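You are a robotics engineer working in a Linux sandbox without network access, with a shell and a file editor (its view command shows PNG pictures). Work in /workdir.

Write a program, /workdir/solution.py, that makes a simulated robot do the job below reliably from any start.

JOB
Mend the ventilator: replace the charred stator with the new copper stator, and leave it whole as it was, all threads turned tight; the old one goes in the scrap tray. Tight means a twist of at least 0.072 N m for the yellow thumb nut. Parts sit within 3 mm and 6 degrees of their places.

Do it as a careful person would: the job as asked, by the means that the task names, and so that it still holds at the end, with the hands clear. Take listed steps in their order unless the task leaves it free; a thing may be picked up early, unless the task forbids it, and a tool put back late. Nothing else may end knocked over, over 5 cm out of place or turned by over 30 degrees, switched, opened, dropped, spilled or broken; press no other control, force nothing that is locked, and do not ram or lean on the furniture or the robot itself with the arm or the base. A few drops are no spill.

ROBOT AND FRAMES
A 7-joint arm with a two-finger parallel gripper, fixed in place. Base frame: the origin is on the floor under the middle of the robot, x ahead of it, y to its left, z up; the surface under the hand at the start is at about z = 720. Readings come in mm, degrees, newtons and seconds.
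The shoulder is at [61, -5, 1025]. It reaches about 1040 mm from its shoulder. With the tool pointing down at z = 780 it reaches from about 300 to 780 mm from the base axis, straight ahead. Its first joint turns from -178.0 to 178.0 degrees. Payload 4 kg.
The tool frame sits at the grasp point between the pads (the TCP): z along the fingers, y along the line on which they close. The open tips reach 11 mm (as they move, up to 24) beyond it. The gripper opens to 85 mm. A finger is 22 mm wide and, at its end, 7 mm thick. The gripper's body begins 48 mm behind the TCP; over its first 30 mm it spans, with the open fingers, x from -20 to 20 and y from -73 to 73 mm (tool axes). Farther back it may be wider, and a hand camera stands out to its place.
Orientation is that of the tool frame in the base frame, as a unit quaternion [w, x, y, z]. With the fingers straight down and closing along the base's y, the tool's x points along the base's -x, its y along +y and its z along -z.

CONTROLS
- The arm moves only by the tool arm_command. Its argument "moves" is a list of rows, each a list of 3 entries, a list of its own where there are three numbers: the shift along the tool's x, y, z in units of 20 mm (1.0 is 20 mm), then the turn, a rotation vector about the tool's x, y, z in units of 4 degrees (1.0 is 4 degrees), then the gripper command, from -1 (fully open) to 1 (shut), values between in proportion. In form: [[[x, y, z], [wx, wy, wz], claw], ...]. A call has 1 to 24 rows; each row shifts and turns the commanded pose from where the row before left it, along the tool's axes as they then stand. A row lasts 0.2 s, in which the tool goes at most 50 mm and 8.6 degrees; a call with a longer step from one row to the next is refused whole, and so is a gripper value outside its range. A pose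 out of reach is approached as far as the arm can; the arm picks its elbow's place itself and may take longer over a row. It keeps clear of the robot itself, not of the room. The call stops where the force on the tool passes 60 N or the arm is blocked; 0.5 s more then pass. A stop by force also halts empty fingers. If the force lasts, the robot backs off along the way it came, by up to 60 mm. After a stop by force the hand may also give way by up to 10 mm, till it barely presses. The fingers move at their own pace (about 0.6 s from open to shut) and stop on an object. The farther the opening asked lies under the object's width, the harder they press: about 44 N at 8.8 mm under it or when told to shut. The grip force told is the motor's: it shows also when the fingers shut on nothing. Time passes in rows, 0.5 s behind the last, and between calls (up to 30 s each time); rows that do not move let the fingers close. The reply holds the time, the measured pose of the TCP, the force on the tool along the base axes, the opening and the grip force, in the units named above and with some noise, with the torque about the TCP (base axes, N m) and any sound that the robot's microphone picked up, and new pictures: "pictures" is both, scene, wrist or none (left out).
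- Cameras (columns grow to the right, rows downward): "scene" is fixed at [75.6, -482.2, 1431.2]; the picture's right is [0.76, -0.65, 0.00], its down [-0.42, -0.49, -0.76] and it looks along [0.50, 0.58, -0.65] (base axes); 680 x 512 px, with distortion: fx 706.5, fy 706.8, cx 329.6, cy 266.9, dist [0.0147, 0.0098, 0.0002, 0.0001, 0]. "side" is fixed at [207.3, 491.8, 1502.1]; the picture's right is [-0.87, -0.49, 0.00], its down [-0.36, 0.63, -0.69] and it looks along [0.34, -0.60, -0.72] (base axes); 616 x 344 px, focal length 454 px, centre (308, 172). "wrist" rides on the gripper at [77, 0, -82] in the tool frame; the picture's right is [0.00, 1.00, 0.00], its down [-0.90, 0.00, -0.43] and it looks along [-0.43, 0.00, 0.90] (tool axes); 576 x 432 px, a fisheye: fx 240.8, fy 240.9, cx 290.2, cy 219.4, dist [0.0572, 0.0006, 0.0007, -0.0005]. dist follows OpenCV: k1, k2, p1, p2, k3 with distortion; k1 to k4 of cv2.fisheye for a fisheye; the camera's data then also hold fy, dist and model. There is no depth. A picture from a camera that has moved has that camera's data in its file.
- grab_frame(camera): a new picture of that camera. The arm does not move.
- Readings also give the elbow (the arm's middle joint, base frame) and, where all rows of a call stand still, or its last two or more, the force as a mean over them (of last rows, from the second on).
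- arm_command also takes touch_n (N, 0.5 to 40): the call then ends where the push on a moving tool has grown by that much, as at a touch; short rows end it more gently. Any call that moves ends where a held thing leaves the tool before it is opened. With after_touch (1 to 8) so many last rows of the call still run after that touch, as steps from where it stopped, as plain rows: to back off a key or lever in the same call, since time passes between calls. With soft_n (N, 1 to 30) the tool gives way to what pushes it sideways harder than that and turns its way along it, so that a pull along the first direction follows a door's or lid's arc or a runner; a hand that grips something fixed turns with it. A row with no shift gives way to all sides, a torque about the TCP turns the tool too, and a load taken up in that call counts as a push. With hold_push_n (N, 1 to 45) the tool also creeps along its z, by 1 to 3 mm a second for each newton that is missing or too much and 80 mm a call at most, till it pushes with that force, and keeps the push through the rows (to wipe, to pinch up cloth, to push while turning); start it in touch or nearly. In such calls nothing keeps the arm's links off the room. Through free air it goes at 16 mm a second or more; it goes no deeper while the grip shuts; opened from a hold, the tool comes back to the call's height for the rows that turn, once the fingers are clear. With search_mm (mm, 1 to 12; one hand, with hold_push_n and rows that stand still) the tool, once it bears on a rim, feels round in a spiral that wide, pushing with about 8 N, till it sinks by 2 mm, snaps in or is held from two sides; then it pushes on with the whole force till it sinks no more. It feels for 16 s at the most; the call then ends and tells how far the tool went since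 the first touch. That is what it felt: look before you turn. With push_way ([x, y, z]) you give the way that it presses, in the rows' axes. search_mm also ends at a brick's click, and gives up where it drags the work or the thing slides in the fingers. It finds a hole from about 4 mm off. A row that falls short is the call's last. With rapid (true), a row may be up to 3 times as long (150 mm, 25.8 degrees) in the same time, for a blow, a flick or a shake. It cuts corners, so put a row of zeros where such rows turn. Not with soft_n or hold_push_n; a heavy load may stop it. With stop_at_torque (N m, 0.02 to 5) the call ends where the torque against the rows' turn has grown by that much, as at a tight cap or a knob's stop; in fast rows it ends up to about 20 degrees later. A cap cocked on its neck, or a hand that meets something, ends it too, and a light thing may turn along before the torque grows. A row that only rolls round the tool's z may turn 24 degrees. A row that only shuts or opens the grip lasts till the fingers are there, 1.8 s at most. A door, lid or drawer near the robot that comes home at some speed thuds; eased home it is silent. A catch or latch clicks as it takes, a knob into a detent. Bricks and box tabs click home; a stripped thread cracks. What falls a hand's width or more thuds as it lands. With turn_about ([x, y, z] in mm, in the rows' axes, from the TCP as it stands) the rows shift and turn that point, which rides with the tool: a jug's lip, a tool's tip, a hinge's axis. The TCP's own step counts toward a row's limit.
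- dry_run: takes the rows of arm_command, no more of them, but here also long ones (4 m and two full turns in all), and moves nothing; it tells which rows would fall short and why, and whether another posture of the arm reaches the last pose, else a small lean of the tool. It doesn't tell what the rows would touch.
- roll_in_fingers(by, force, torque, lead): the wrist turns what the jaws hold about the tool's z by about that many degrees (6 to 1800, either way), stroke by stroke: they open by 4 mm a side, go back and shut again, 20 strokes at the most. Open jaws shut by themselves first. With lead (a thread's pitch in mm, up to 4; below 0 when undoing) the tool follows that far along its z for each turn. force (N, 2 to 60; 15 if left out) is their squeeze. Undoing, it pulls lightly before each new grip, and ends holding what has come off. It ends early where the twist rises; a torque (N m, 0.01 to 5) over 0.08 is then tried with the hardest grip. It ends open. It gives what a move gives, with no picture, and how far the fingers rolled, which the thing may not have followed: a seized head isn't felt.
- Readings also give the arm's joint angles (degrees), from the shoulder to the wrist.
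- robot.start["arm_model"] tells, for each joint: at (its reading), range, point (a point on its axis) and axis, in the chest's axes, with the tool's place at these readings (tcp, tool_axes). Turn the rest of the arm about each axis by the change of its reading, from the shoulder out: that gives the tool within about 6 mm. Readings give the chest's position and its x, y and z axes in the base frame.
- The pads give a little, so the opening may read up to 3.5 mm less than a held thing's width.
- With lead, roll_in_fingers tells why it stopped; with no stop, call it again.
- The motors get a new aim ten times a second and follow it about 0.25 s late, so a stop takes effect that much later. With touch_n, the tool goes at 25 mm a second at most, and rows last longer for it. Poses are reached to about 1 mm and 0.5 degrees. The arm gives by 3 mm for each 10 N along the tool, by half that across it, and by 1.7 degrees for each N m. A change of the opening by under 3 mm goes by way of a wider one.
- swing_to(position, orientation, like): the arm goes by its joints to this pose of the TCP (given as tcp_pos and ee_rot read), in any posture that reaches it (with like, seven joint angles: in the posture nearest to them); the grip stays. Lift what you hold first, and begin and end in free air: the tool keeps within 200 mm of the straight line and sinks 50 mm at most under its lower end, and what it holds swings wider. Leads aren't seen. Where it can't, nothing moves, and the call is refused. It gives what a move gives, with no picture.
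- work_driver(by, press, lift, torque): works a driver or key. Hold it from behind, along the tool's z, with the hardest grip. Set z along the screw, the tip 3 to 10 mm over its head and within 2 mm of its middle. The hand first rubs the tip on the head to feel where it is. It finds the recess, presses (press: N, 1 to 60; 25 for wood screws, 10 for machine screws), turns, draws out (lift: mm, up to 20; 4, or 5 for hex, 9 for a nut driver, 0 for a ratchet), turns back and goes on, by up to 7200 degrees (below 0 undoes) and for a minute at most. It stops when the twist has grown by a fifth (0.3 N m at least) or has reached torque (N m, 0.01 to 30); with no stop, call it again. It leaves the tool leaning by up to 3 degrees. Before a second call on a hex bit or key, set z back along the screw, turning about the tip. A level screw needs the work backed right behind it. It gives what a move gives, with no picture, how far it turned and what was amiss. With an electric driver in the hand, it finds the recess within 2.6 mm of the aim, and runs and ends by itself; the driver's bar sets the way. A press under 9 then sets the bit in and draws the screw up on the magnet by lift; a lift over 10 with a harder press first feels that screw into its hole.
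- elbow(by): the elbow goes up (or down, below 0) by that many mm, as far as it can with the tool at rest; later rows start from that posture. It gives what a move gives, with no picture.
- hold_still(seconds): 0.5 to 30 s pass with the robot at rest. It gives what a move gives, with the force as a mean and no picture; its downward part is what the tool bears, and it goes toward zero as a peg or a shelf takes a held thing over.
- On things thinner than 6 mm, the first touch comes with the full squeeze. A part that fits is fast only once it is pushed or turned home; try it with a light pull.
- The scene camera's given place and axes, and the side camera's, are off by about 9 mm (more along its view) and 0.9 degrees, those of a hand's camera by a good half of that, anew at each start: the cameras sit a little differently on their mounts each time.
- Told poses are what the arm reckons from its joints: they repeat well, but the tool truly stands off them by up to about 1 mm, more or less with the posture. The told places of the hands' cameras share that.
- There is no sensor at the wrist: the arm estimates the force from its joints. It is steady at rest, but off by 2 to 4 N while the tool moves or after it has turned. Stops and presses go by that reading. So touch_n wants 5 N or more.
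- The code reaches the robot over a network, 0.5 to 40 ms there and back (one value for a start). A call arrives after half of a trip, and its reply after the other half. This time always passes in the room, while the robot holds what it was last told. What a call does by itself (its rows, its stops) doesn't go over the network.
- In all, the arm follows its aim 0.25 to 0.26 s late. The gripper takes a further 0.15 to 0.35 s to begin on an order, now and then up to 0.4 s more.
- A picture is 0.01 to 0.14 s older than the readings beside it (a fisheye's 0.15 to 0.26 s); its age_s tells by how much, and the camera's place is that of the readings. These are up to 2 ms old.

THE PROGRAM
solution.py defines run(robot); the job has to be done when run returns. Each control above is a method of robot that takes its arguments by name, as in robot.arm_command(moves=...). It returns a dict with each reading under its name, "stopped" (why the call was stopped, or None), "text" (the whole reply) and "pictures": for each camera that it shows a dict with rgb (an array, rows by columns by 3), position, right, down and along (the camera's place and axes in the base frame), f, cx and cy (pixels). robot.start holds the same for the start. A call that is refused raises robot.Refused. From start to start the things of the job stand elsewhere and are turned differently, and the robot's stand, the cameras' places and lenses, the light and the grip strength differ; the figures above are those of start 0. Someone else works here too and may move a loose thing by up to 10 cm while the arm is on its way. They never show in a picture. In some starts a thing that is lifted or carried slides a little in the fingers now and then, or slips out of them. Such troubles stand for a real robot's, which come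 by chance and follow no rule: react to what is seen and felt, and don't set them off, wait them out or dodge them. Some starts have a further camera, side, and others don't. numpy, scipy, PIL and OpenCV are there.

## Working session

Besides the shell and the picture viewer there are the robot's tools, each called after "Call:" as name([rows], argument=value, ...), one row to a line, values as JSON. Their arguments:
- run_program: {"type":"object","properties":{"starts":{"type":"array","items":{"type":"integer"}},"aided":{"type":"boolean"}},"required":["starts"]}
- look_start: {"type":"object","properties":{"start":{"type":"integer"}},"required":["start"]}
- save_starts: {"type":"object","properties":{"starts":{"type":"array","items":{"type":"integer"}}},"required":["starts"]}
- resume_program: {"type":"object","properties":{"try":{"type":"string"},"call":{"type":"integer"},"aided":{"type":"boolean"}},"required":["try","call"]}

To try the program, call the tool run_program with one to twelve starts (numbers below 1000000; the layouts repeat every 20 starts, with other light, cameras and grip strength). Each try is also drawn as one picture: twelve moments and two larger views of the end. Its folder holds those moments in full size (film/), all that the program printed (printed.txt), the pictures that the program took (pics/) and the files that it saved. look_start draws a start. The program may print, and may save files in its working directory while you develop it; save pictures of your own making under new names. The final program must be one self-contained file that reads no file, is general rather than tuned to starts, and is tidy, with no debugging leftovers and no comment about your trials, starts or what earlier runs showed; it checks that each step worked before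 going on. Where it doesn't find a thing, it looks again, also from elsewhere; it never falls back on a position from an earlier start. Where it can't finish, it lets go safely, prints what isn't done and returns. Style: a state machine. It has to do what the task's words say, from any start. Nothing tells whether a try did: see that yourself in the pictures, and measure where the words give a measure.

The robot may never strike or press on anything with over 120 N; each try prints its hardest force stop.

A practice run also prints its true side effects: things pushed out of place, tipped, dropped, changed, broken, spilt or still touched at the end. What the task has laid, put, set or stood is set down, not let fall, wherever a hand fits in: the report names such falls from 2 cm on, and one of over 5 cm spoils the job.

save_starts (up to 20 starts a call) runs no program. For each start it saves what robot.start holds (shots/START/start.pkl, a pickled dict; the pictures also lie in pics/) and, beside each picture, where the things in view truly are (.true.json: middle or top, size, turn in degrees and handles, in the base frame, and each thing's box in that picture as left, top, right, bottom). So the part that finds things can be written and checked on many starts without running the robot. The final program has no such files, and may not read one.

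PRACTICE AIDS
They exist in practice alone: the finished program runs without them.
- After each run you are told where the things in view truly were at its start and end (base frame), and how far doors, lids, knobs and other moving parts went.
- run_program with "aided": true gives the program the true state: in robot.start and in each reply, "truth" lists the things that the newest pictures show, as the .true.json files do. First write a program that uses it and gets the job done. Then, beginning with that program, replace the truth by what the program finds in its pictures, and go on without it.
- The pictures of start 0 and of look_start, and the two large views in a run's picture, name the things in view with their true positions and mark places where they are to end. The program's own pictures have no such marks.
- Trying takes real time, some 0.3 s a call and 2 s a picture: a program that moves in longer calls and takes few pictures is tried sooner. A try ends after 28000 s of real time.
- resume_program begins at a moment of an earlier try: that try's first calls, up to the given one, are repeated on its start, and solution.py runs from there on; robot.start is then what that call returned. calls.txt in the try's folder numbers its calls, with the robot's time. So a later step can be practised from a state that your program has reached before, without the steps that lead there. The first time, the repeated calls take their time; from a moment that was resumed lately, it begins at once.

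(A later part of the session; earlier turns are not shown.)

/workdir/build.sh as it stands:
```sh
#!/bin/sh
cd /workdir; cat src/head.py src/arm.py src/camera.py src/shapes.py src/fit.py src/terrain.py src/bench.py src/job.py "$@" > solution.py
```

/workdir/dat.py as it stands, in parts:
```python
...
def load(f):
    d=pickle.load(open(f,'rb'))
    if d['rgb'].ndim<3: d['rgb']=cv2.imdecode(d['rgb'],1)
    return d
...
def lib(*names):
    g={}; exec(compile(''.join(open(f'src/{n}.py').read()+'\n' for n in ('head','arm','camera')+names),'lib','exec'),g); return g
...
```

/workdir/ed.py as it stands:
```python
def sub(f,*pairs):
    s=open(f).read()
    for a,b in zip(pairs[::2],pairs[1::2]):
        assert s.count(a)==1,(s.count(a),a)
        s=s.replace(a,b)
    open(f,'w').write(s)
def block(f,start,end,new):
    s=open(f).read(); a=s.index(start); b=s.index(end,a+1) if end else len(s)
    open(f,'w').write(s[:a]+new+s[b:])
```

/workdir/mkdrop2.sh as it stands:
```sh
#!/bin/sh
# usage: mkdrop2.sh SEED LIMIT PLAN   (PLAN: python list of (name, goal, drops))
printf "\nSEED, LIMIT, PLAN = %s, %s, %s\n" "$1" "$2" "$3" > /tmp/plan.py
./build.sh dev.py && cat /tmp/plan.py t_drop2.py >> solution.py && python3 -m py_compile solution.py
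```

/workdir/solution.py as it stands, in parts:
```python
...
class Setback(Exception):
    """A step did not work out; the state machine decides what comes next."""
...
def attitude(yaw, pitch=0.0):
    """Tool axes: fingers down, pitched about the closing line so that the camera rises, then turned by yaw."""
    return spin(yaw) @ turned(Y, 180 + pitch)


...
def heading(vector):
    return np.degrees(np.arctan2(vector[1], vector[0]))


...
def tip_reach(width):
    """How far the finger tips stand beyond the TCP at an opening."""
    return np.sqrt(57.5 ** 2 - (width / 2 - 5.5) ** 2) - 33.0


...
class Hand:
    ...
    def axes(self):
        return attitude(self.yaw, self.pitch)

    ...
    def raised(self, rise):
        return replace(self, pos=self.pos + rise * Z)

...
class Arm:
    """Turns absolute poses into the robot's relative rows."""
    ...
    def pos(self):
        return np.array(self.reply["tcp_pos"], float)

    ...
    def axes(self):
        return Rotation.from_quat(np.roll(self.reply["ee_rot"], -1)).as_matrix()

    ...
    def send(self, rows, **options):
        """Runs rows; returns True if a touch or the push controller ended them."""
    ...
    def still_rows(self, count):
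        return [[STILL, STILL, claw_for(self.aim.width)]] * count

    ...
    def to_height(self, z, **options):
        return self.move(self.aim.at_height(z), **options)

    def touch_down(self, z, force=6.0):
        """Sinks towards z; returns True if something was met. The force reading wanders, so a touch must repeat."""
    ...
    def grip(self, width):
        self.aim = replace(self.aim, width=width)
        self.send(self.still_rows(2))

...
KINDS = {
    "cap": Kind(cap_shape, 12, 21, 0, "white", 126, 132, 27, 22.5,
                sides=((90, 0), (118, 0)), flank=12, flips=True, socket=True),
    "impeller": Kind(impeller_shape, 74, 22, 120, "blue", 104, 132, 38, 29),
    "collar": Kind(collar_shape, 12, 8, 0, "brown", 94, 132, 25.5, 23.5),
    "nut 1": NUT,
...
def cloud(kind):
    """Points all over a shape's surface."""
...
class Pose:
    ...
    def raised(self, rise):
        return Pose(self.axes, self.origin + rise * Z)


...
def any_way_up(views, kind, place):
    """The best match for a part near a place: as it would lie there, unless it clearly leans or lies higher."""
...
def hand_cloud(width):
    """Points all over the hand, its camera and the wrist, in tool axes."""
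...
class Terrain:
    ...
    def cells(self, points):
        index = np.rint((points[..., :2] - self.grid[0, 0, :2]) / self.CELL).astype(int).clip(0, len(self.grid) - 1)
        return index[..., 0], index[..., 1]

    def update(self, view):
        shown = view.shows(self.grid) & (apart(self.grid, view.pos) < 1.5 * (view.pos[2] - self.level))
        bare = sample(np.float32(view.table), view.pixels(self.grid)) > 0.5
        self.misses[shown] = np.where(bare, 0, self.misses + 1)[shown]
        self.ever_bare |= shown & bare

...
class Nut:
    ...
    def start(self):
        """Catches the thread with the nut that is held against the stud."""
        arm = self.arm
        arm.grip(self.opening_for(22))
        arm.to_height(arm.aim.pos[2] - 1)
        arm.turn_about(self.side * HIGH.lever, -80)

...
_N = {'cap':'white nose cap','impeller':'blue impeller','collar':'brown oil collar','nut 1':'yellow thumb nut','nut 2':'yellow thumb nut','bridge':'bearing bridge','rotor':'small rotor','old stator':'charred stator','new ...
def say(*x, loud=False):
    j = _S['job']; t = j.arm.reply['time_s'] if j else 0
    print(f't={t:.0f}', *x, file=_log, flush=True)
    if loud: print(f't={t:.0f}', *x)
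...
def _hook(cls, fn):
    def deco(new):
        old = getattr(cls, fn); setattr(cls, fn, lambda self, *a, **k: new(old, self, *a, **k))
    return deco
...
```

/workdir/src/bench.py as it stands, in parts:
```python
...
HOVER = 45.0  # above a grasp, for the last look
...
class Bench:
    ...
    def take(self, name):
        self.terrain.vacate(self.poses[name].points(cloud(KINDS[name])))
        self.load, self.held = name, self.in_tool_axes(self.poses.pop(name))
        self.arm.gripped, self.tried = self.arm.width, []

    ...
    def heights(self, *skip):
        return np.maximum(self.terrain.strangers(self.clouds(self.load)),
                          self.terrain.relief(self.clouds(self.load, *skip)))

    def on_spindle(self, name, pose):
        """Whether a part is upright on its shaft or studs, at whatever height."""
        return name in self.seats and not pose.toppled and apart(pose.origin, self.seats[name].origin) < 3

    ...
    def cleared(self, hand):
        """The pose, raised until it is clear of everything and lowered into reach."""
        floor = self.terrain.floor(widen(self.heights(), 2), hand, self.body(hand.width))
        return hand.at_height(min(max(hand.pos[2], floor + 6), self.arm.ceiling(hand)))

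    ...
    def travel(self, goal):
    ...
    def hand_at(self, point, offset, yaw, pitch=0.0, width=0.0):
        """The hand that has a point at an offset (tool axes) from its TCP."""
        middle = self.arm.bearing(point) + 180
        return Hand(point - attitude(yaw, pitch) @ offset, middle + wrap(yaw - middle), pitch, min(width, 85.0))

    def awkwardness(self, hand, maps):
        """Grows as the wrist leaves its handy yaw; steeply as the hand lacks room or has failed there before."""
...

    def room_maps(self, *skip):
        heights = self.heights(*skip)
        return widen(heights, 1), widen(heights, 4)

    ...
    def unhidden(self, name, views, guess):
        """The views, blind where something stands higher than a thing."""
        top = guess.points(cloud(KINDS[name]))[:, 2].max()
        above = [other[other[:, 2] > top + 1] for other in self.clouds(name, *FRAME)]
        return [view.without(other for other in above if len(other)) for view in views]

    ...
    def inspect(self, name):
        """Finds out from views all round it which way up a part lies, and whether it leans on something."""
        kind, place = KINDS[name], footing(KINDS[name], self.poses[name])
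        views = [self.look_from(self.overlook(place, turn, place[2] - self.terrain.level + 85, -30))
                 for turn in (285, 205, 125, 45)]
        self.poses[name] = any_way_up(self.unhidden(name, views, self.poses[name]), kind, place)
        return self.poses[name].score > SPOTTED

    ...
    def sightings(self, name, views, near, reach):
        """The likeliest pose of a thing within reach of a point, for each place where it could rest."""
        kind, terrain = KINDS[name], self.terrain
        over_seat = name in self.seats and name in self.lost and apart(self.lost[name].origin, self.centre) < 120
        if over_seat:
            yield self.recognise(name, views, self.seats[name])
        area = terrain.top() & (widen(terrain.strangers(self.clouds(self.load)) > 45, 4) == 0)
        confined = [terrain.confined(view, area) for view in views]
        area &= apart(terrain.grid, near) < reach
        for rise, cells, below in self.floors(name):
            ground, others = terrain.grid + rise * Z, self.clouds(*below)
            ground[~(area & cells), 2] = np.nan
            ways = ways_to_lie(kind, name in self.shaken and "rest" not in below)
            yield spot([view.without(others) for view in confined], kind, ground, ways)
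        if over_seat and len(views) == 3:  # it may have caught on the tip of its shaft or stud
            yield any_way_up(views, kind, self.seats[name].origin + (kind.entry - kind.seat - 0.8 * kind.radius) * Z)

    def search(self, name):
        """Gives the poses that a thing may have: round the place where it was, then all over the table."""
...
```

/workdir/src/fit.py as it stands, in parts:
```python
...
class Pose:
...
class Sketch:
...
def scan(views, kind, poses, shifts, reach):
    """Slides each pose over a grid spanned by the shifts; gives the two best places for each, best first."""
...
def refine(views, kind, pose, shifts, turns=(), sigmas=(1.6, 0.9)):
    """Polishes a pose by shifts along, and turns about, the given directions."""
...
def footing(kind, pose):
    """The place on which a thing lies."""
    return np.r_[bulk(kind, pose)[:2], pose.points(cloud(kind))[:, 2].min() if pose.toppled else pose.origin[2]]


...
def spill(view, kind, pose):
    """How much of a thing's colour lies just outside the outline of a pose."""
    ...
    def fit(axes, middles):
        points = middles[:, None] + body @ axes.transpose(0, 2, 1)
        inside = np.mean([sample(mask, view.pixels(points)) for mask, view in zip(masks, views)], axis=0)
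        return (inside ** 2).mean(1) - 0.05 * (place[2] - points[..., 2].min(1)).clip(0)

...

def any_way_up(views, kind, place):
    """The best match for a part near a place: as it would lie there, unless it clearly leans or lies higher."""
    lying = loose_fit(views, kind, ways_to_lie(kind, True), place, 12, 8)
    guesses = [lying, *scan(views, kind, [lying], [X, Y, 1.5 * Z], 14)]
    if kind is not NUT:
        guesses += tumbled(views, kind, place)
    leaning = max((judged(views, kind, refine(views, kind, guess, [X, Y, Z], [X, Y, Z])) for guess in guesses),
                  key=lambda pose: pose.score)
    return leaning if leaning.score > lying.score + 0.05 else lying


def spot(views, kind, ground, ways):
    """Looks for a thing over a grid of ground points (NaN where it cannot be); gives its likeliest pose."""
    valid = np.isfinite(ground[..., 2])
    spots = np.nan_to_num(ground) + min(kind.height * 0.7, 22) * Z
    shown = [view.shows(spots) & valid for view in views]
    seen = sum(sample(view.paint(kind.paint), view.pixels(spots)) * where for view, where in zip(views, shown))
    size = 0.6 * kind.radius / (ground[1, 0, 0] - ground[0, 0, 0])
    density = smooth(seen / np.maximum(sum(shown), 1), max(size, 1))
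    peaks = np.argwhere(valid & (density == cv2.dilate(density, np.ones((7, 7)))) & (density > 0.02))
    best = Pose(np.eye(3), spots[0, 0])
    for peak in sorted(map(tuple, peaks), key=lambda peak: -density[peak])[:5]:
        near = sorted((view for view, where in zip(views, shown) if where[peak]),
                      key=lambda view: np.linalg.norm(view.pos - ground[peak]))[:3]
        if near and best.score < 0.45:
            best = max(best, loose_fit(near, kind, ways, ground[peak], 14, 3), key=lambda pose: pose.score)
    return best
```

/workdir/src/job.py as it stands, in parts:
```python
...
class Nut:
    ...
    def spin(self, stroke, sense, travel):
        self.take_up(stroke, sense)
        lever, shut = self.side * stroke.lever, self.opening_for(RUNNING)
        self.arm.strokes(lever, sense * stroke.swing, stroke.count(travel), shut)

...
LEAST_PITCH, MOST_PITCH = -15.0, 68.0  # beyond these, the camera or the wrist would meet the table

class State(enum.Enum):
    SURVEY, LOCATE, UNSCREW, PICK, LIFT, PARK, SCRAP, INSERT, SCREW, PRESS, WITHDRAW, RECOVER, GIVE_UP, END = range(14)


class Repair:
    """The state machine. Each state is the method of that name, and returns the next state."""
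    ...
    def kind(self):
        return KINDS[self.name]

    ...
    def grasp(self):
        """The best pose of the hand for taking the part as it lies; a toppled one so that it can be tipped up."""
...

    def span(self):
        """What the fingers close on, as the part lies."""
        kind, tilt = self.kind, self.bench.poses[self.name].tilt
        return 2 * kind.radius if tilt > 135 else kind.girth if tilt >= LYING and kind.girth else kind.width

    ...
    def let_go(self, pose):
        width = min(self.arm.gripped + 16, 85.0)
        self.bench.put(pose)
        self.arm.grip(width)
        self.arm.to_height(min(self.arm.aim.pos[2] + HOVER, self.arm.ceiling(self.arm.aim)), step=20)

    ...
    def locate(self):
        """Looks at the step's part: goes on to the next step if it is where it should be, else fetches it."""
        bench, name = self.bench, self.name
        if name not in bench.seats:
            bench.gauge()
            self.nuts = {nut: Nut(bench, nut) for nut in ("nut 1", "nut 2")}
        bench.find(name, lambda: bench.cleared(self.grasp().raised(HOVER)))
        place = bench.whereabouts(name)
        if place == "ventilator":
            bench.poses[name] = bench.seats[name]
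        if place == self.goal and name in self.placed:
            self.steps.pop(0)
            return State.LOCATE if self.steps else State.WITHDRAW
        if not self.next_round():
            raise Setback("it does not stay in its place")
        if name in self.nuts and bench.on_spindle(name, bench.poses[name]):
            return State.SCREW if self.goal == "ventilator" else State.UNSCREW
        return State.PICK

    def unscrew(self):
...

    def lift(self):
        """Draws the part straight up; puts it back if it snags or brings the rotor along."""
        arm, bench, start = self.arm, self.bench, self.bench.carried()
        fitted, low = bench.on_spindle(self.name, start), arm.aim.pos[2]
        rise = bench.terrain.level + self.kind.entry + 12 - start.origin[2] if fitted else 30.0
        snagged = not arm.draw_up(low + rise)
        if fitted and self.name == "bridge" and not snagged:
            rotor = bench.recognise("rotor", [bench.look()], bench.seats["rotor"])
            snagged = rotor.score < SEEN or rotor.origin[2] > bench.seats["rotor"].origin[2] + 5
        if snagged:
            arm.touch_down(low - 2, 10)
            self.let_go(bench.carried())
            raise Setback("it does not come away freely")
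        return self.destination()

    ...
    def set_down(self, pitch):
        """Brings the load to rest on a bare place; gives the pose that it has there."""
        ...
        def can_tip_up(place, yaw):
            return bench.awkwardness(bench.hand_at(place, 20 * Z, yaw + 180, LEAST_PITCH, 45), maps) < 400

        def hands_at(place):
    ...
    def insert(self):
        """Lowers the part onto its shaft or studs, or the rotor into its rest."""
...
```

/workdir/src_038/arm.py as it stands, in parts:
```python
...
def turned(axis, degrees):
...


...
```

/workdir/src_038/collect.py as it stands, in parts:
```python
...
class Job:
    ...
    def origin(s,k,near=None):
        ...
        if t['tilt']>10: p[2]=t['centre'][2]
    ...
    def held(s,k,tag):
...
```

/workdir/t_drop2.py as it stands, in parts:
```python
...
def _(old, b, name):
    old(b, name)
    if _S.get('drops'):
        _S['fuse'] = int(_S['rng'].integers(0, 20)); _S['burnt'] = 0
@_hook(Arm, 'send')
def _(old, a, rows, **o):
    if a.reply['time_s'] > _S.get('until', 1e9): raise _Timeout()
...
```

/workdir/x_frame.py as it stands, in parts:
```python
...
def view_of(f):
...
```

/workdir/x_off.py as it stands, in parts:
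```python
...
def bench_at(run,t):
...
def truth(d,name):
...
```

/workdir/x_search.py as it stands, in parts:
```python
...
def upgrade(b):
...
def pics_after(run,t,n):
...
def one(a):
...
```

View /workdir/v/a.png

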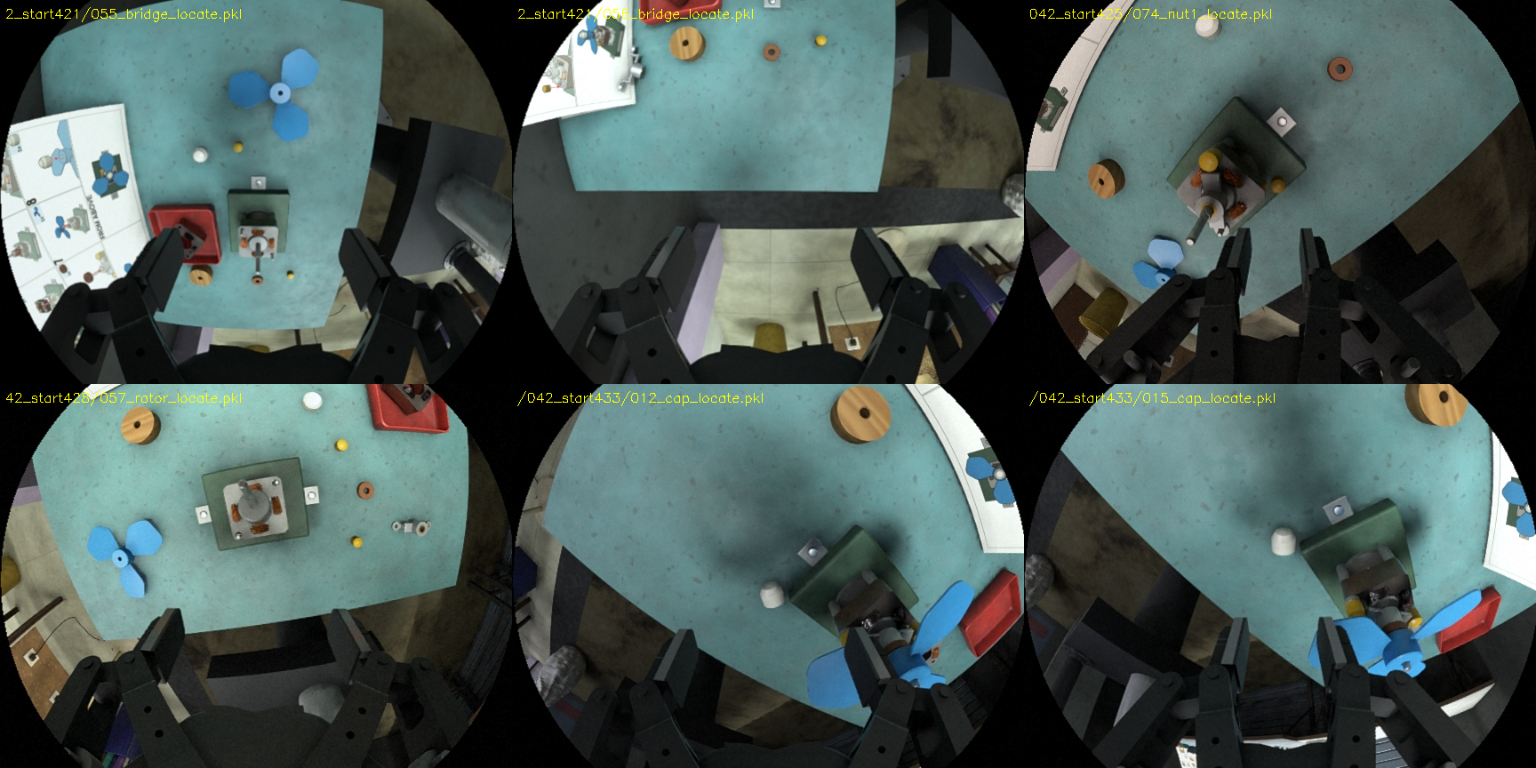

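```bash
cd /workdir && grep -H "SURVEY \[" runs/0[234]*_start*/detail.txt | grep mount | sed 's/runs.//; s/.detail.txt:t=[0-9]* SURVEY//; s/  */ /g; s/\] .*//' | awk '{printf "%s:%s ", $1, $NF}'; echo; grep -B4 -A3 -m1 touch_ runs/042_start421/detail.txt | cut -c1-150; grep -A1 -m1 touch_ runs/040_start401/detail.txt | cut -c1-150;  grep -A1 -m1 touch_ runs/034_start201/detail.txt | cut -c1-150; grep -n "touch_n" runs/042_start421/calls.txt | head -2 | cut -c1-300
```

```text
022_start0:719.5 022_start13:719.5 022_start5:719.8 022_start6:719.6 025_start0:719.7 025_start13:719.5 025_start5:719.7 025_start6:719.6 026_start1:719.8 026_start10:719.8 026_start12:719.4 026_start13:719.5 026_start15:720.4 026_start17:719.5 026_start18:726.8 026_start2:719.9 026_start3:719.4 026_start4:719.7 026_start7:719.7 026_start8:719.8 031_start109:719.7 031_start111:719.7 031_start114:719.9 031_start116:719.6 032_start100:719.6 032_start105:720. 032_start106:719.6 032_start117:719.8 032_start118:719.3 032_start119:719.6 034_start201:719.5 034_start202:719.7 034_start203:718.7 034_start204:719.6 034_start207:719.5 034_start208:719.5 034_start210:720.1 034_start212:719.7 034_start213:719.4 034_start215:719.5 034_start225:719.7 034_start246:719.8 040_start400:718.2 040_start401:719.7 040_start403:719.6 040_start406:719.4 040_start409:719.6 040_start411:719.6 041_start403:719.8 041_start406:719.4 041_start409:719.6 041_start411:719.7 042_start420:719.4 042_start421:717.2 042_start422:719.9 042_start425:719.8 042_start427:719.8 042_start428:719.7 042_start430:719.9 042_start433:719.5 042_start435:719.7 042_start437:720.2 
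   t=24 n=1 p=[428.1  58.8 970. ] e=[-0.3  0.5  0. ] y=180.0 pi=0 F=[2.0, -0.9, 3.3] w=85.1 gf=0.1 j=[-15  16 -30 105   9  61 -18] ['pictur']  
t=24 PIC 3 cap_survey
   t=25 n=1 p=[428.1  58.8 970. ] e=[-0.3  0.5  0. ] y=180.0 pi=0 F=[2.1, -0.9, 3.7] w=85.1 gf=0.0 j=[-15  16 -30 105   9  61 -18] []  
   t=29 n=12 p=[378.2 230.  791.1] e=[-0.2  1.7  1.1] y=180.0 pi=0 F=[2.1, -0.2, 1.2] w=0.0 gf=27.7 j=[ 20  37 -22 116  25  32 -59] []  
   t=33 n=24 p=[378.9 230.1 741.4] e=[0. 0. 0.] y=179.9 pi=-0 F=[-0.5, 0.7, 1.3] w=0.0 gf=26.6 j=[ 24  43 -17 117  28  24 -62] ['touch_'] stopped in r
   t=34 n=8 p=[378.9 229.9 741.4] e=[0. 0. 0.] y=179.9 pi=-0 F=[-0.4, 0.0, 1.5] w=0.0 gf=26.9 j=[ 24  43 -17 117  28  24 -62] ['touch_'] stopped in ro
   t=35 n=2 p=[378.6 230.4 787.6] e=[-0.3  0.5  0.4] y=179.9 pi=-0 F=[0.7, 0.4, -0.1] w=0.0 gf=27.5 j=[ 21  37 -21 116  24  32 -59] []  
   t=36 n=1 p=[378.5 230.4 787.4] e=[-0.4  0.5  0.2] y=179.9 pi=-0 F=[0.2, -0.1, 0.1] w=0.0 gf=27.7 j=[ 21  37 -21 116  24  32 -59] []  
   t=33 n=24 p=[425.1 247.1 743.9] e=[0. 0. 0.] y=179.7 pi=0 F=[-2.1, -0.1, -0.3] w=0.0 gf=33.1 j=[ 22  46 -18 107  26  31 -58] ['touch_'] stopped in 
   t=34 n=9 p=[425.3 247.4 743.9] e=[0. 0. 0.] y=179.7 pi=0 F=[0.1, 0.2, 0.9] w=0.0 gf=32.7 j=[ 22  46 -18 108  26  31 -58] ['touch_'] stopped in row 
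   t=25 n=24 p=[419.8 242.8 743.7] e=[0. 0. 0.] y=180.0 pi=-0 F=[0.2, 0.3, 0.2] w=0.0 gf=24.2 j=[ 21  45 -19 109  27  31 -58] ['touch_'] stopped in ro
   t=26 n=9 p=[419.9 242.8 743.7] e=[0. 0. 0.] y=180.0 pi=-0 F=[0.1, -0.1, 0.8] w=0.0 gf=24.3 j=[ 21  45 -19 109  27  31 -58] ['touch_'] stopped in ro
```

```bash
cd /workdir && head -14 runs/042_start421/calls.txt | cut -c1-130; grep -n "" runs/040_start400/calls.txt | sed -n 8,14p | cut -c1-130; ./build.sh && cat >> solution.py <<'E'

def run(robot):
    import pickle
    robot.start.setdefault('arm_model', pickle.load(open('/workdir/shots/0/start.pkl', 'rb'))['arm_model'])
    a = Arm(robot); a.aim = replace(a.aim, width=0.0); print(a.pos, a.width)
    for i in range(8):
        z0 = a.pos[2]; a.touch_down(720, 5)
        print(i, round(z0, 1), a.pos.round(1), a.width, a.squeeze, a.reply['force'], a.reply['joint angles'][5])
        a.to_height(a.pos[2] + [8, 9, 10, 47, 8, 9, 47, 8][i], rest=1)
E
```

```text
1 12.6 s swing_to
2 13.3 s arm_command
3 14.0 s arm_command
4 16.0 s arm_command
5 16.7 s arm_command
6 19.5 s arm_command
7 20.2 s arm_command
8 23.2 s arm_command
9 23.9 s arm_command
10 24.8 s arm_command
11 28.7 s arm_command
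12 33.1 s arm_command
13 34.0 s arm_command
14 35.0 s arm_command
8:8 24.1 s arm_command
9:9 24.8 s arm_command
10:10 25.6 s arm_command
11:11 29.5 s arm_command
12:12 33.9 s arm_command
13:13 34.9 s arm_command
14:14 35.8 s arm_command
```

Call:
resume_program(try="042_start421", call=11)

```text
start 421: the program ran to its end; ended at 64 s after 24 calls; force stops 0; side effects: none; picture: runs/043_start421/film.png
truly, at the start (base frame, mm): copper stator middle [534.0, 306.0, 739.0], turned -83.0 degrees; small rotor middle [450.0, 65.0, 799.0], turned -90.0 degrees; bearing bridge middle [450.0, 65.0, 801.0], turned -90.0 degrees; brown oil collar middle [450.0, 65.0, 818.0], turned -90.0 degrees; blue impeller middle [450.0, 54.0, 835.0], turned -90.0 degrees; yellow thumb nut middle [473.0, 42.0, 799.0], turned -90.0 degrees; yellow thumb nut middle [427.0, 88.0, 799.0], turned -90.0 degrees; white nose cap middle [450.0, 65.0, 857.0], turned -90.0 degrees; charred stator middle [450.0, 65.0, 777.0], turned -90.0 degrees; scrap top [582.0, 93.0, 724.0], turned 93.0 degrees; scrap tray middle [582.0, 93.0, 734.0], turned 93.0 degrees; ventilator leaflet middle [764.0, 65.0, 853.0], turned -90.0 degrees; rotor rest middle [570.0, 195.0, 731.0], turned -90.0 degrees
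truly, at the end (base frame, mm): copper stator middle [534.0, 306.0, 739.0], turned -83.0 degrees; small rotor middle [450.0, 65.0, 799.0], turned -90.0 degrees; bearing bridge middle [450.0, 65.0, 801.0], turned -90.0 degrees; blue impeller middle [450.0, 54.0, 835.0], turned -90.0 degrees; yellow thumb nut middle [427.0, 88.0, 799.0], turned -90.0 degrees; white nose cap middle [450.0, 65.0, 857.0], turned -90.0 degrees; charred stator middle [450.0, 65.0, 777.0], turned -90.0 degrees; scrap top [582.0, 93.0, 724.0], turned 93.0 degrees; rotor rest middle [570.0, 195.0, 731.0], turned -90.0 degrees; scrap tray middle [582.0, 93.0, 734.0], turned 93.0 degrees; ventilator leaflet middle [764.0, 65.0, 853.0], turned -90.0 degrees
[378.3 229.9 791.2] 0.0
0 791.2 [378.6 229.8 741.4] 0.0 27.5 [0.0, -0.1, 1.1] 24.6
1 749.4 [378.7 229.9 741.3] 0.0 27.0 [-0.7, -1.1, -0.5] 24.2
2 750.3 [378.5 229.4 741.4] 0.0 27.8 [-0.3, -0.2, 0.1] 24.0
3 751.2 [378.7 229.5 741.5] 0.0 27.7 [-1.7, -0.3, -0.2] 24.2
4 788.4 [378.6 229.8 741.5] 0.0 27.3 [0.2, 0.8, 0.3] 23.8
5 749.3 [378.8 229.4 741.5] 0.0 26.7 [0.4, 0.0, -0.6] 24.0
6 750.6 [378.8 229.3 741.5] 0.0 27.3 [0.1, 0.0, 0.2] 23.6
7 788.3 [378.8 229.4 741.3] 0.0 27.0 [-1.0, 0.6, 0.5] 24.4
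```

```bash
cd /workdir && for r in 042_start421 040_start400 034_start203 042_start420 042_start437 042_start430 034_start210 042_start435 042_start428; do f=runs/$r/detail.txt; echo -n "$r "; grep -m1 touch_ $f | sed 's/  */ /g; s/e=.*j=/j=/; s/\[.touch.*//; s/.*p=//' | tr '\n' ' '; grep -m1 "SURVEY \[.*mount" $f | sed 's/.*SURVEY//; s/\].*/]/; s/  */ /g' | tr '\n' ' '; grep -B3 -m1 "NUT height" $f | grep touch_ | tail -1 | sed 's/  */ /g; s/.*p=/nut /; s/e=.*//' | tr '\n' ' '; echo; done
```

```text
042_start421 [378.9 230.1 741.4] j=[ 24 43 -17 117 28 24 -62]   [448.4 64.1 717.2] nut [421.6 89.5 828.3]  
040_start400 [472.8 192.6 742.3] j=[ 13 47 -18 104 24 33 -46]   [499.1 14. 718.2] 
034_start203 [476.6 295.5 742.9] j=[ 22 52 -22 92 27 41 -57]   [498.2 113.6 718.7] nut [471.9 140.2 829.8]  
042_start420 [464.7 192.9 743.6] j=[ 14 46 -18 106 25 32 -47]   [500.4 15.7 719.4] nut [473.9 41.6 830.5]  
042_start437 [504.2 242.3 744.4] j=[ 16 51 -20 94 25 40 -49]   [550. 65.5 720.2] nut [523.4 91.4 831.1]  
042_start430 [522.3 -64.1 744.1] j=[-20 48 -19 102 25 35 -14]   [550.5 115.5 719.9] nut [525.6 141.8 830.9]  
034_start210 [517.8 -66.7 744.3] j=[-21 47 -20 103 26 34 -15]   [549.7 116.6 720.1] nut [523.3 143.4 830.8]  
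042_start435 [ 422.8 -264.3 743.9] j=[-43 45 -10 106 14 31 24]   [449.6 -84.7 719.7] nut [423.3 -59.2 831. ]  
042_start428 [412.5 237.6 743.9] j=[ 21 44 -18 110 27 29 -59]   [451.2 64.8 719.7] nut [425.1 90.5 830.9]  
```

```bash
cd /workdir && cat > /tmp/e.py <<'E'
import sys; sys.path.insert(0,'/workdir')
from ed import *
sub('src/bench.py','''            yield any_way_up(views, kind, self.seats[name].origin + (kind.entry - kind.seat - 0.8 * kind.radius) * Z)
''','''            lowest = terrain.level + kind.entry - 0.8 * kind.radius - kind.height / 4
            yield any_way_up(views, kind, np.r_[self.seats[name].origin[:2], lowest])
''')
sub('src/bench.py','''    def room_maps(self, *skip):''','''    def crowding(self, hand, heights):
        """How many points of the hand lie inside other things."""
        points = hand.pos + hand_cloud(round(hand.width)) @ hand.axes.T
        tops = heights[self.terrain.cells(points)]
        return np.sum((tops > 0) & (points[:, 2] < self.terrain.level + tops))

    def room_maps(self, *skip):''')
sub('src/job.py','''class State(enum.Enum):
    SURVEY, LOCATE, UNSCREW, PICK, LIFT, PARK, SCRAP, INSERT, SCREW, PRESS, WITHDRAW, RECOVER, GIVE_UP, END = range(14)
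''','''class State(enum.Enum):
    SURVEY, LOCATE, UNSCREW, PICK, LIFT, PARK, SCRAP, INSERT, SCREW, PRESS, WITHDRAW, END = range(12)
    RECOVER, EXTRICATE, GIVE_UP = range(12, 15)
''')
sub('src/job.py','''    def span(self):''','''    def makeshifts(self):
        """Every grasp from above that would hold the part as it lies, without regard to what comes after."""
        points = self.bench.poses[self.name].points(cloud(self.kind))
        low, high = points[:, 2].min(), points[:, 2].max()
        tips = np.r_[points[:, :2].mean(0), max(low + 2, high - 20)]
        spans = {yaw: np.ptp(points @ spin(yaw)[:, 1]) for yaw in range(0, 360, 15)}
        return [self.bench.hand_at(tips, [shift, 0, tip_reach(span)], yaw, width=span + 12)
                for yaw, span in spans.items() for shift in (0, -7, 7) if span < 70 and high - low < 65]

    def cornered(self):
        """Whether a grasp of the loose part has failed, and there is no room for a better one."""
        bench = self.bench
        return (bench.tried and not bench.on_spindle(self.name, bench.poses[self.name]) and self.makeshifts()
                and bench.crowding(self.grasp(), bench.room_maps(self.name)[0]))

    def span(self):''')
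sub('src/job.py','''            return State.SCREW if self.goal == "ventilator" else State.UNSCREW
        return State.PICK
''','''            return State.SCREW if self.goal == "ventilator" else State.UNSCREW
        return State.EXTRICATE if self.cornered() else State.PICK
''')
sub('src/job.py','''    def lift(self):''','''    def extricate(self):
        """Takes a part out of a tight corner by the grasp that has most room, and sets it down in the open."""
        arm, bench, maps = self.arm, self.bench, self.bench.room_maps(self.name)
        hand = min(self.makeshifts(), key=lambda hand: bench.awkwardness(hand, maps)
                   + 40 * sum(bench.crowding(hand, heights) for heights in maps))
        bench.tried.append(hand)
        bench.travel(bench.cleared(hand.raised(HOVER)))
        arm.touch_down(hand.pos[2], 8)
        if arm.pos[2] > hand.pos[2] + 0.6 * min(self.kind.height, 20):
            raise Setback("something is in the way of the fingers")
        arm.grip(0.0)
        if arm.width < self.kind.width / 2:
            raise Setback("the fingers did not close on it")
        bench.take(self.name)
        bench.shaken.add(self.name)
        self.lift()
        self.let_go(self.set_down(0.0))
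        self.placed.add(self.name)
        return State.LOCATE

    def lift(self):''')
sub('src/job.py','''            return bench.awkwardness(bench.hand_at(place, 20 * Z, yaw + 180, LEAST_PITCH, 45), maps) < 400
''','''            tipping = bench.hand_at(place, 20 * Z, heading(attitude(yaw) @ held.axes[:, 2]) + 180, LEAST_PITCH, 45)
            return bench.awkwardness(tipping, maps) < 400
''')
sub('t_drop2.py','''@_hook(Arm, 'send')
''','''@_hook(Repair, 'park')
def _(old, j):
    if not (CORNER and _S.get('drops') and j.arm.carries): return old(j)
    a, b, rng = j.arm, j.bench, _S['rng']; _S['fuse'] = None; _S['drops'] -= 1
    way = spin(rng.uniform(0, 360))[:, 0]; r = rng.uniform(*CORNER)
    h = b.hand_at(b.centre + r * way + 20 * Z, b.held.origin, heading(way) + 180, 0, 40)
    if not 40 < h.yaw - a.bearing(h.pos) < 300: h = b.hand_at(b.centre + r * way + 20 * Z, b.held.origin, heading(way), 0, 40)
    b.travel(b.cleared(h)); w = a.gripped + 12; a.gripped = 0.0; a.grip(w); a.send(a.still_rows(3), pictures='scene')
    say('DROPPED', j.steps[0], a.pos - b.centre, [(np.array(t['centre']) - b.centre, t['tilt']) for t in a.reply.get('truth', []) if t['name'] == _N[j.name]])
    raise Setback('dropped')
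@_hook(Arm, 'send')
''')
sub('t_drop2.py','''    if _S.get('drops'):
''','''    if _S.get('drops') and not CORNER:
''')
E
python3 /tmp/e.py; sed -i 's/SEED, LIMIT, PLAN = %s, %s, %s\\n" "$1" "$2" "$3"/SEED, LIMIT, PLAN, CORNER = %s, %s, %s, %s\\n" "$1" "$2" "$3" "${4:-None}"/' mkdrop2.sh; ./build.sh; awk 'length>120' solution.py
cat > /tmp/x.py <<'E'
import sys; sys.path.insert(0,'/workdir')
from x_search import *
g=lib('shapes','fit','terrain','bench','job'); globals().update({k:v for k,v in g.items() if k not in('load','find','hand','bench_at')})
import x_off; x_off.Bench=Bench; x_off.Pose=Pose; x_off.Terrain=Terrain
class A:
    shoulder=np.array([61,0,1025.]); span=800; hand_length=250
    bearing=Arm.bearing; ceiling=Arm.ceiling
for run,t,name in (('042_start425',1200,'nut 1'),('042_start433',160,'cap'),('042_start433',350,'cap')):
    b=x_off.bench_at(run,t); b.arm=A(); b.tried=[]; j=Repair.__new__(Repair); j.bench=b; j.steps=[(name,'table')]
    maps=b.room_maps(name); print(run,b.poses[name].origin-b.centre)
    for h in sorted(j.makeshifts(),key=lambda hand:b.awkwardness(hand,maps)+40*sum(b.crowding(hand,m) for m in maps))[:3]:
        print('  ',h.pos-b.centre,round(h.yaw),round(h.width),round(b.awkwardness(h,maps)),[int(b.crowding(h,m)) for m in maps])
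run,t,name='042_start428',851,'rotor'
b=x_off.bench_at(run,t+5); vs=[view_of(f)[0] for f in pics_after(run,t,3)]
for p in b.sightings(name,vs,b.lost[name].origin,170): print(f'{p.score:.2f} {np.round(p.points(KINDS[name].height/2*Z)-b.centre)} t{p.tilt:.0f}',end=' | ')
run,t,name='041_start409',374,'impeller'
b=x_off.bench_at(run,t+5); vs=[view_of(f)[0] for f in pics_after(run,t,3)]
for p in b.sightings(name,vs,b.lost[name].origin,170): print(f'{p.score:.2f} {np.round(p.points(KINDS[name].height/2*Z)-b.centre)} t{p.tilt:.0f}',end=' | ')
E
timeout 400 python3 /tmp/x.py
```

```text
042_start425 [-38.9 -29.2  21.6]
   [-43.9 -34.2  49.4] 45 25 2067 [11, 70]
   [-45.  -32.7  49.4] 30 25 2082 [10, 80]
   [-42.4 -35.3  49.4] 60 25 2052 [20, 79]
042_start433 [-63.8  66.3  11.5]
   [-61.   80.4  26.9] 285 39 849 [8, 63]
   [-62.7  79.7  27.1] 300 37 900 [8, 76]
   [-59.2  80.7  27. ] 270 39 834 [9, 117]
042_start433 [-64.   66.6  11.5]
   [-63.   80.1  27.1] 300 37 232 [0, 2]
   [-64.5  79.   27.2] 315 34 250 [0, 2]
   [-61.4  80.8  26.9] 285 39 218 [0, 4]
0.19 [ 0.  0. 80.] t0 | 0.00 [-500. -500. -645.] t0 | 0.00 [-500. -500. -645.] t0 | 0.00 [-500. -500. -645.] t0 | 0.00 [-500. -500. -645.] t0 | 0.00 [-500. -500. -645.] t0 | 0.06 [-38. 170.  23.] t90 | 0.09 [ 5. -0. 52.] t177 | 0.10 [  0.   0. 145.] t0 | 0.00 [-500. -500. -693.] t0 | 0.00 [-500. -500. -693.] t0 | 0.00 [-500. -500. -693.] t0 | 0.00 [-500. -500. -693.] t0 | 0.53 [ -8.   6. 135.] t53 | 
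```

```bash
cd /workdir && cat > /tmp/e.py <<'E'
import sys; sys.path.insert(0,'/workdir')
from ed import *
sub('src/fit.py','def any_way_up(views, kind, place):','def any_way_up(views, kind, place, hints):')
sub('src/fit.py','''    guesses = [lying, *scan(views, kind, [lying], [X, Y, 1.5 * Z], 14)]''','''    guesses = [lying, *scan(views, kind, [lying], [X, Y, 1.5 * Z], 14), *hints]''')
sub('src/fit.py','''def spot(views''','''def caught(views, kind, tip):
    """The best match for a part that has caught aslant where it enters its shaft, stud or bore."""
    ways = [turned(spin(angle)[:, 0], tilt) for angle in range(0, 360, 30) for tilt in (12, 22)]
    poses = [Pose(axes, tip - 0.3 * kind.height * axes[:, 2]) for axes in ways if not kind.period]
    hints = scan(views, kind, poses, [X, Y, 2 * Z], 4)[:3]
    return any_way_up(views, kind, tip - (0.8 * kind.radius + kind.height / 4) * Z, hints)


def spot(views''')
sub('src/bench.py','''        if over_seat and len(views) == 3:  # it may have caught on the tip of its shaft or stud
            lowest = terrain.level + kind.entry - 0.8 * kind.radius - kind.height / 4
            yield any_way_up(views, kind, np.r_[self.seats[name].origin[:2], lowest])
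''','''        if over_seat and np.isfinite(reach):
            yield caught(views, kind, self.seats[name].origin + (kind.entry - kind.seat) * Z)
''')
sub('src/bench.py','''        kind, place = KINDS[name], footing(KINDS[name], self.poses[name])
''','''        kind, guess = KINDS[name], self.poses[name]
        place = footing(kind, guess)
''')
sub('src/bench.py','''any_way_up(self.unhidden(name, views, self.poses[name]), kind, place)''','''any_way_up(self.unhidden(name, views, guess), kind, place, [guess])''')
E
python3 /tmp/e.py; ./build.sh; cat > /tmp/x.py <<'E'
import sys; sys.path.insert(0,'/workdir')
from x_search import *
def one(a):
    cv2.setNumThreads(1)
    run,t,name=a; b=bench_at(run,t+5)
    if 'frame' in b.poses: upgrade(b)
    vd=[view_of(f) for f in pics_after(run,t,3)]; vs=[v for v,d in vd]; kind=KINDS[name]
    true=[(np.round(np.array(c)-b.centre),tl) for v,d in vd for c,y,tl in truth(d,name)][-1:]
    t0=time.process_time(); p=caught(vs,kind,b.seats[name].origin+(kind.entry-kind.seat)*Z)
    return f'{run[-3:]} {t} {name} true {true} | {p.score:.2f} {np.round(p.points(kind.height/2*Z)-b.centre)} t{p.tilt:.0f} {time.process_time()-t0:.0f}s'
print('\n'.join(mp.Pool(2).map(one,[('042_start428',851,'rotor'),('041_start409',374,'impeller'),('040_start403',506,'cap'),('042_start421',749,'bridge'),('042_start425',1125,'nut 1'),('042_start427',768,'bridge'),('042_start428',654,'new stator')],1)))
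E
timeout 400 python3 /tmp/x.py
```

```text
428 851 rotor true [(array([ 8.,  2., 99.]), 19)] | 0.09 [ 5. -0. 52.] t177 14s
409 374 impeller true [(array([-10.,  -4., 141.]), 53)] | 0.53 [ -8.   6. 135.] t53 13s
403 506 cap true [(array([ -4.,   1., 139.]), 22)] | 0.70 [ -5.   1. 139.] t23 17s
421 749 bridge true [(array([211., 157.,  18.]), 119)] | 0.10 [ 0.  1. 77.] t1 14s
425 1125 nut 1 true [(array([-39., -29.,  29.]), 0)] | 0.18 [-22.  24.  78.] t0 5s
427 768 bridge true [(array([-170., -126.,   11.]), 90)] | -0.03 [ 1. -2. 95.] t180 17s
428 654 new stator true [(array([ 83., 138.,  25.]), 164)] | 0.17 [-0. -0. 25.] t20 18s
```

```bash
cd /workdir && cat > /tmp/x2.py <<'E'
import sys; sys.path.insert(0,'/workdir')
from x_search import *
run,t,name='042_start428',851,'rotor'; b=bench_at(run,t+5); kind=KINDS[name]
vd=[view_of(f) for f in pics_after(run,t,3)]; vs=[v for v,d in vd]; tip=b.seats[name].origin+(kind.entry-kind.seat)*Z
ways = [turned(spin(angle)[:, 0], tilt) for angle in range(0, 360, 30) for tilt in (12, 22)]
poses = [Pose(axes, tip - 0.3 * kind.height * axes[:, 2]) for axes in ways]
for h in scan(vs, kind, poses, [X, Y, 2 * Z], 4)[:4]:
    q=refine(vs,kind,h,[X,Y,Z],[X,Y,Z]); print(f'{h.score:.2f} -> {q.score:.2f}',np.round(q.points(52*Z)-b.centre),round(q.tilt),[round(float(spill(v,kind,q)),2) for v in vs])
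E
timeout 400 python3 /tmp/x2.py
```

```text
0.30 -> 0.34 [  8.   2. 100.] 12 [0.44, 0.51, 0.41]
0.28 -> 0.32 [ 7.  3. 99.] 9 [0.45, 0.47, 0.36]
0.28 -> 0.33 [  7.   1. 100.] 8 [0.48, 0.51, 0.44]
0.27 -> 0.31 [ 7.  3. 98.] 10 [0.45, 0.46, 0.36]
```

```bash
cd /workdir && cat > /tmp/e.py <<'E'
import sys; sys.path.insert(0,'/workdir')
from ed import *
block('src/fit.py','def caught(views','def spot(views','')
sub('src/fit.py','def any_way_up(views, kind, place, hints):','def any_way_up(views, kind, place, *hints):')
sub('src/bench.py','kind, place, [guess])','kind, place, guess)')
sub('src/bench.py','''        if over_seat and np.isfinite(reach):
            yield caught(views, kind, self.seats[name].origin + (kind.entry - kind.seat) * Z)
''','''        if over_seat and np.isfinite(reach):  # it may have caught on the tip of its shaft or stud
            yield any_way_up(views, kind, self.seats[name].origin + (kind.entry - kind.seat - 0.8 * kind.radius) * Z)
''')
E
python3 /tmp/e.py; grep -n -A16 "^def any_way_up" src/fit.py; ./mkdrop2.sh 2 800 "[('cap','table',1),('impeller','table',0),('collar','table',1),('nut 1','table',1),('nut 2','table',0),('bridge','table',1)]" "(44,72)"
```

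```text
256:def any_way_up(views, kind, place, *hints):
257-    """The best match for a part near a place: as it would lie there, unless it clearly leans or lies higher."""
258-    lying = loose_fit(views, kind, ways_to_lie(kind, True), place, 12, 8)
259-    guesses = [lying, *scan(views, kind, [lying], [X, Y, 1.5 * Z], 14), *hints]
260-    if kind is not NUT:
261-        guesses += tumbled(views, kind, place)
262-    leaning = max((judged(views, kind, refine(views, kind, guess, [X, Y, Z], [X, Y, Z])) for guess in guesses),
263-                  key=lambda pose: pose.score)
264-    return leaning if leaning.score > lying.score + 0.05 else lying
265-
266-
267-def spot(views, kind, ground, ways):
268-    """Looks for a thing over a grid of ground points (NaN where it cannot be); gives its likeliest pose."""
269-    valid = np.isfinite(ground[..., 2])
270-    spots = np.nan_to_num(ground) + min(kind.height * 0.7, 22) * Z
271-    shown = [view.shows(spots) & valid for view in views]
272-    seen = sum(sample(view.paint(kind.paint), view.pixels(spots)) * where for view, where in zip(views, shown))
```

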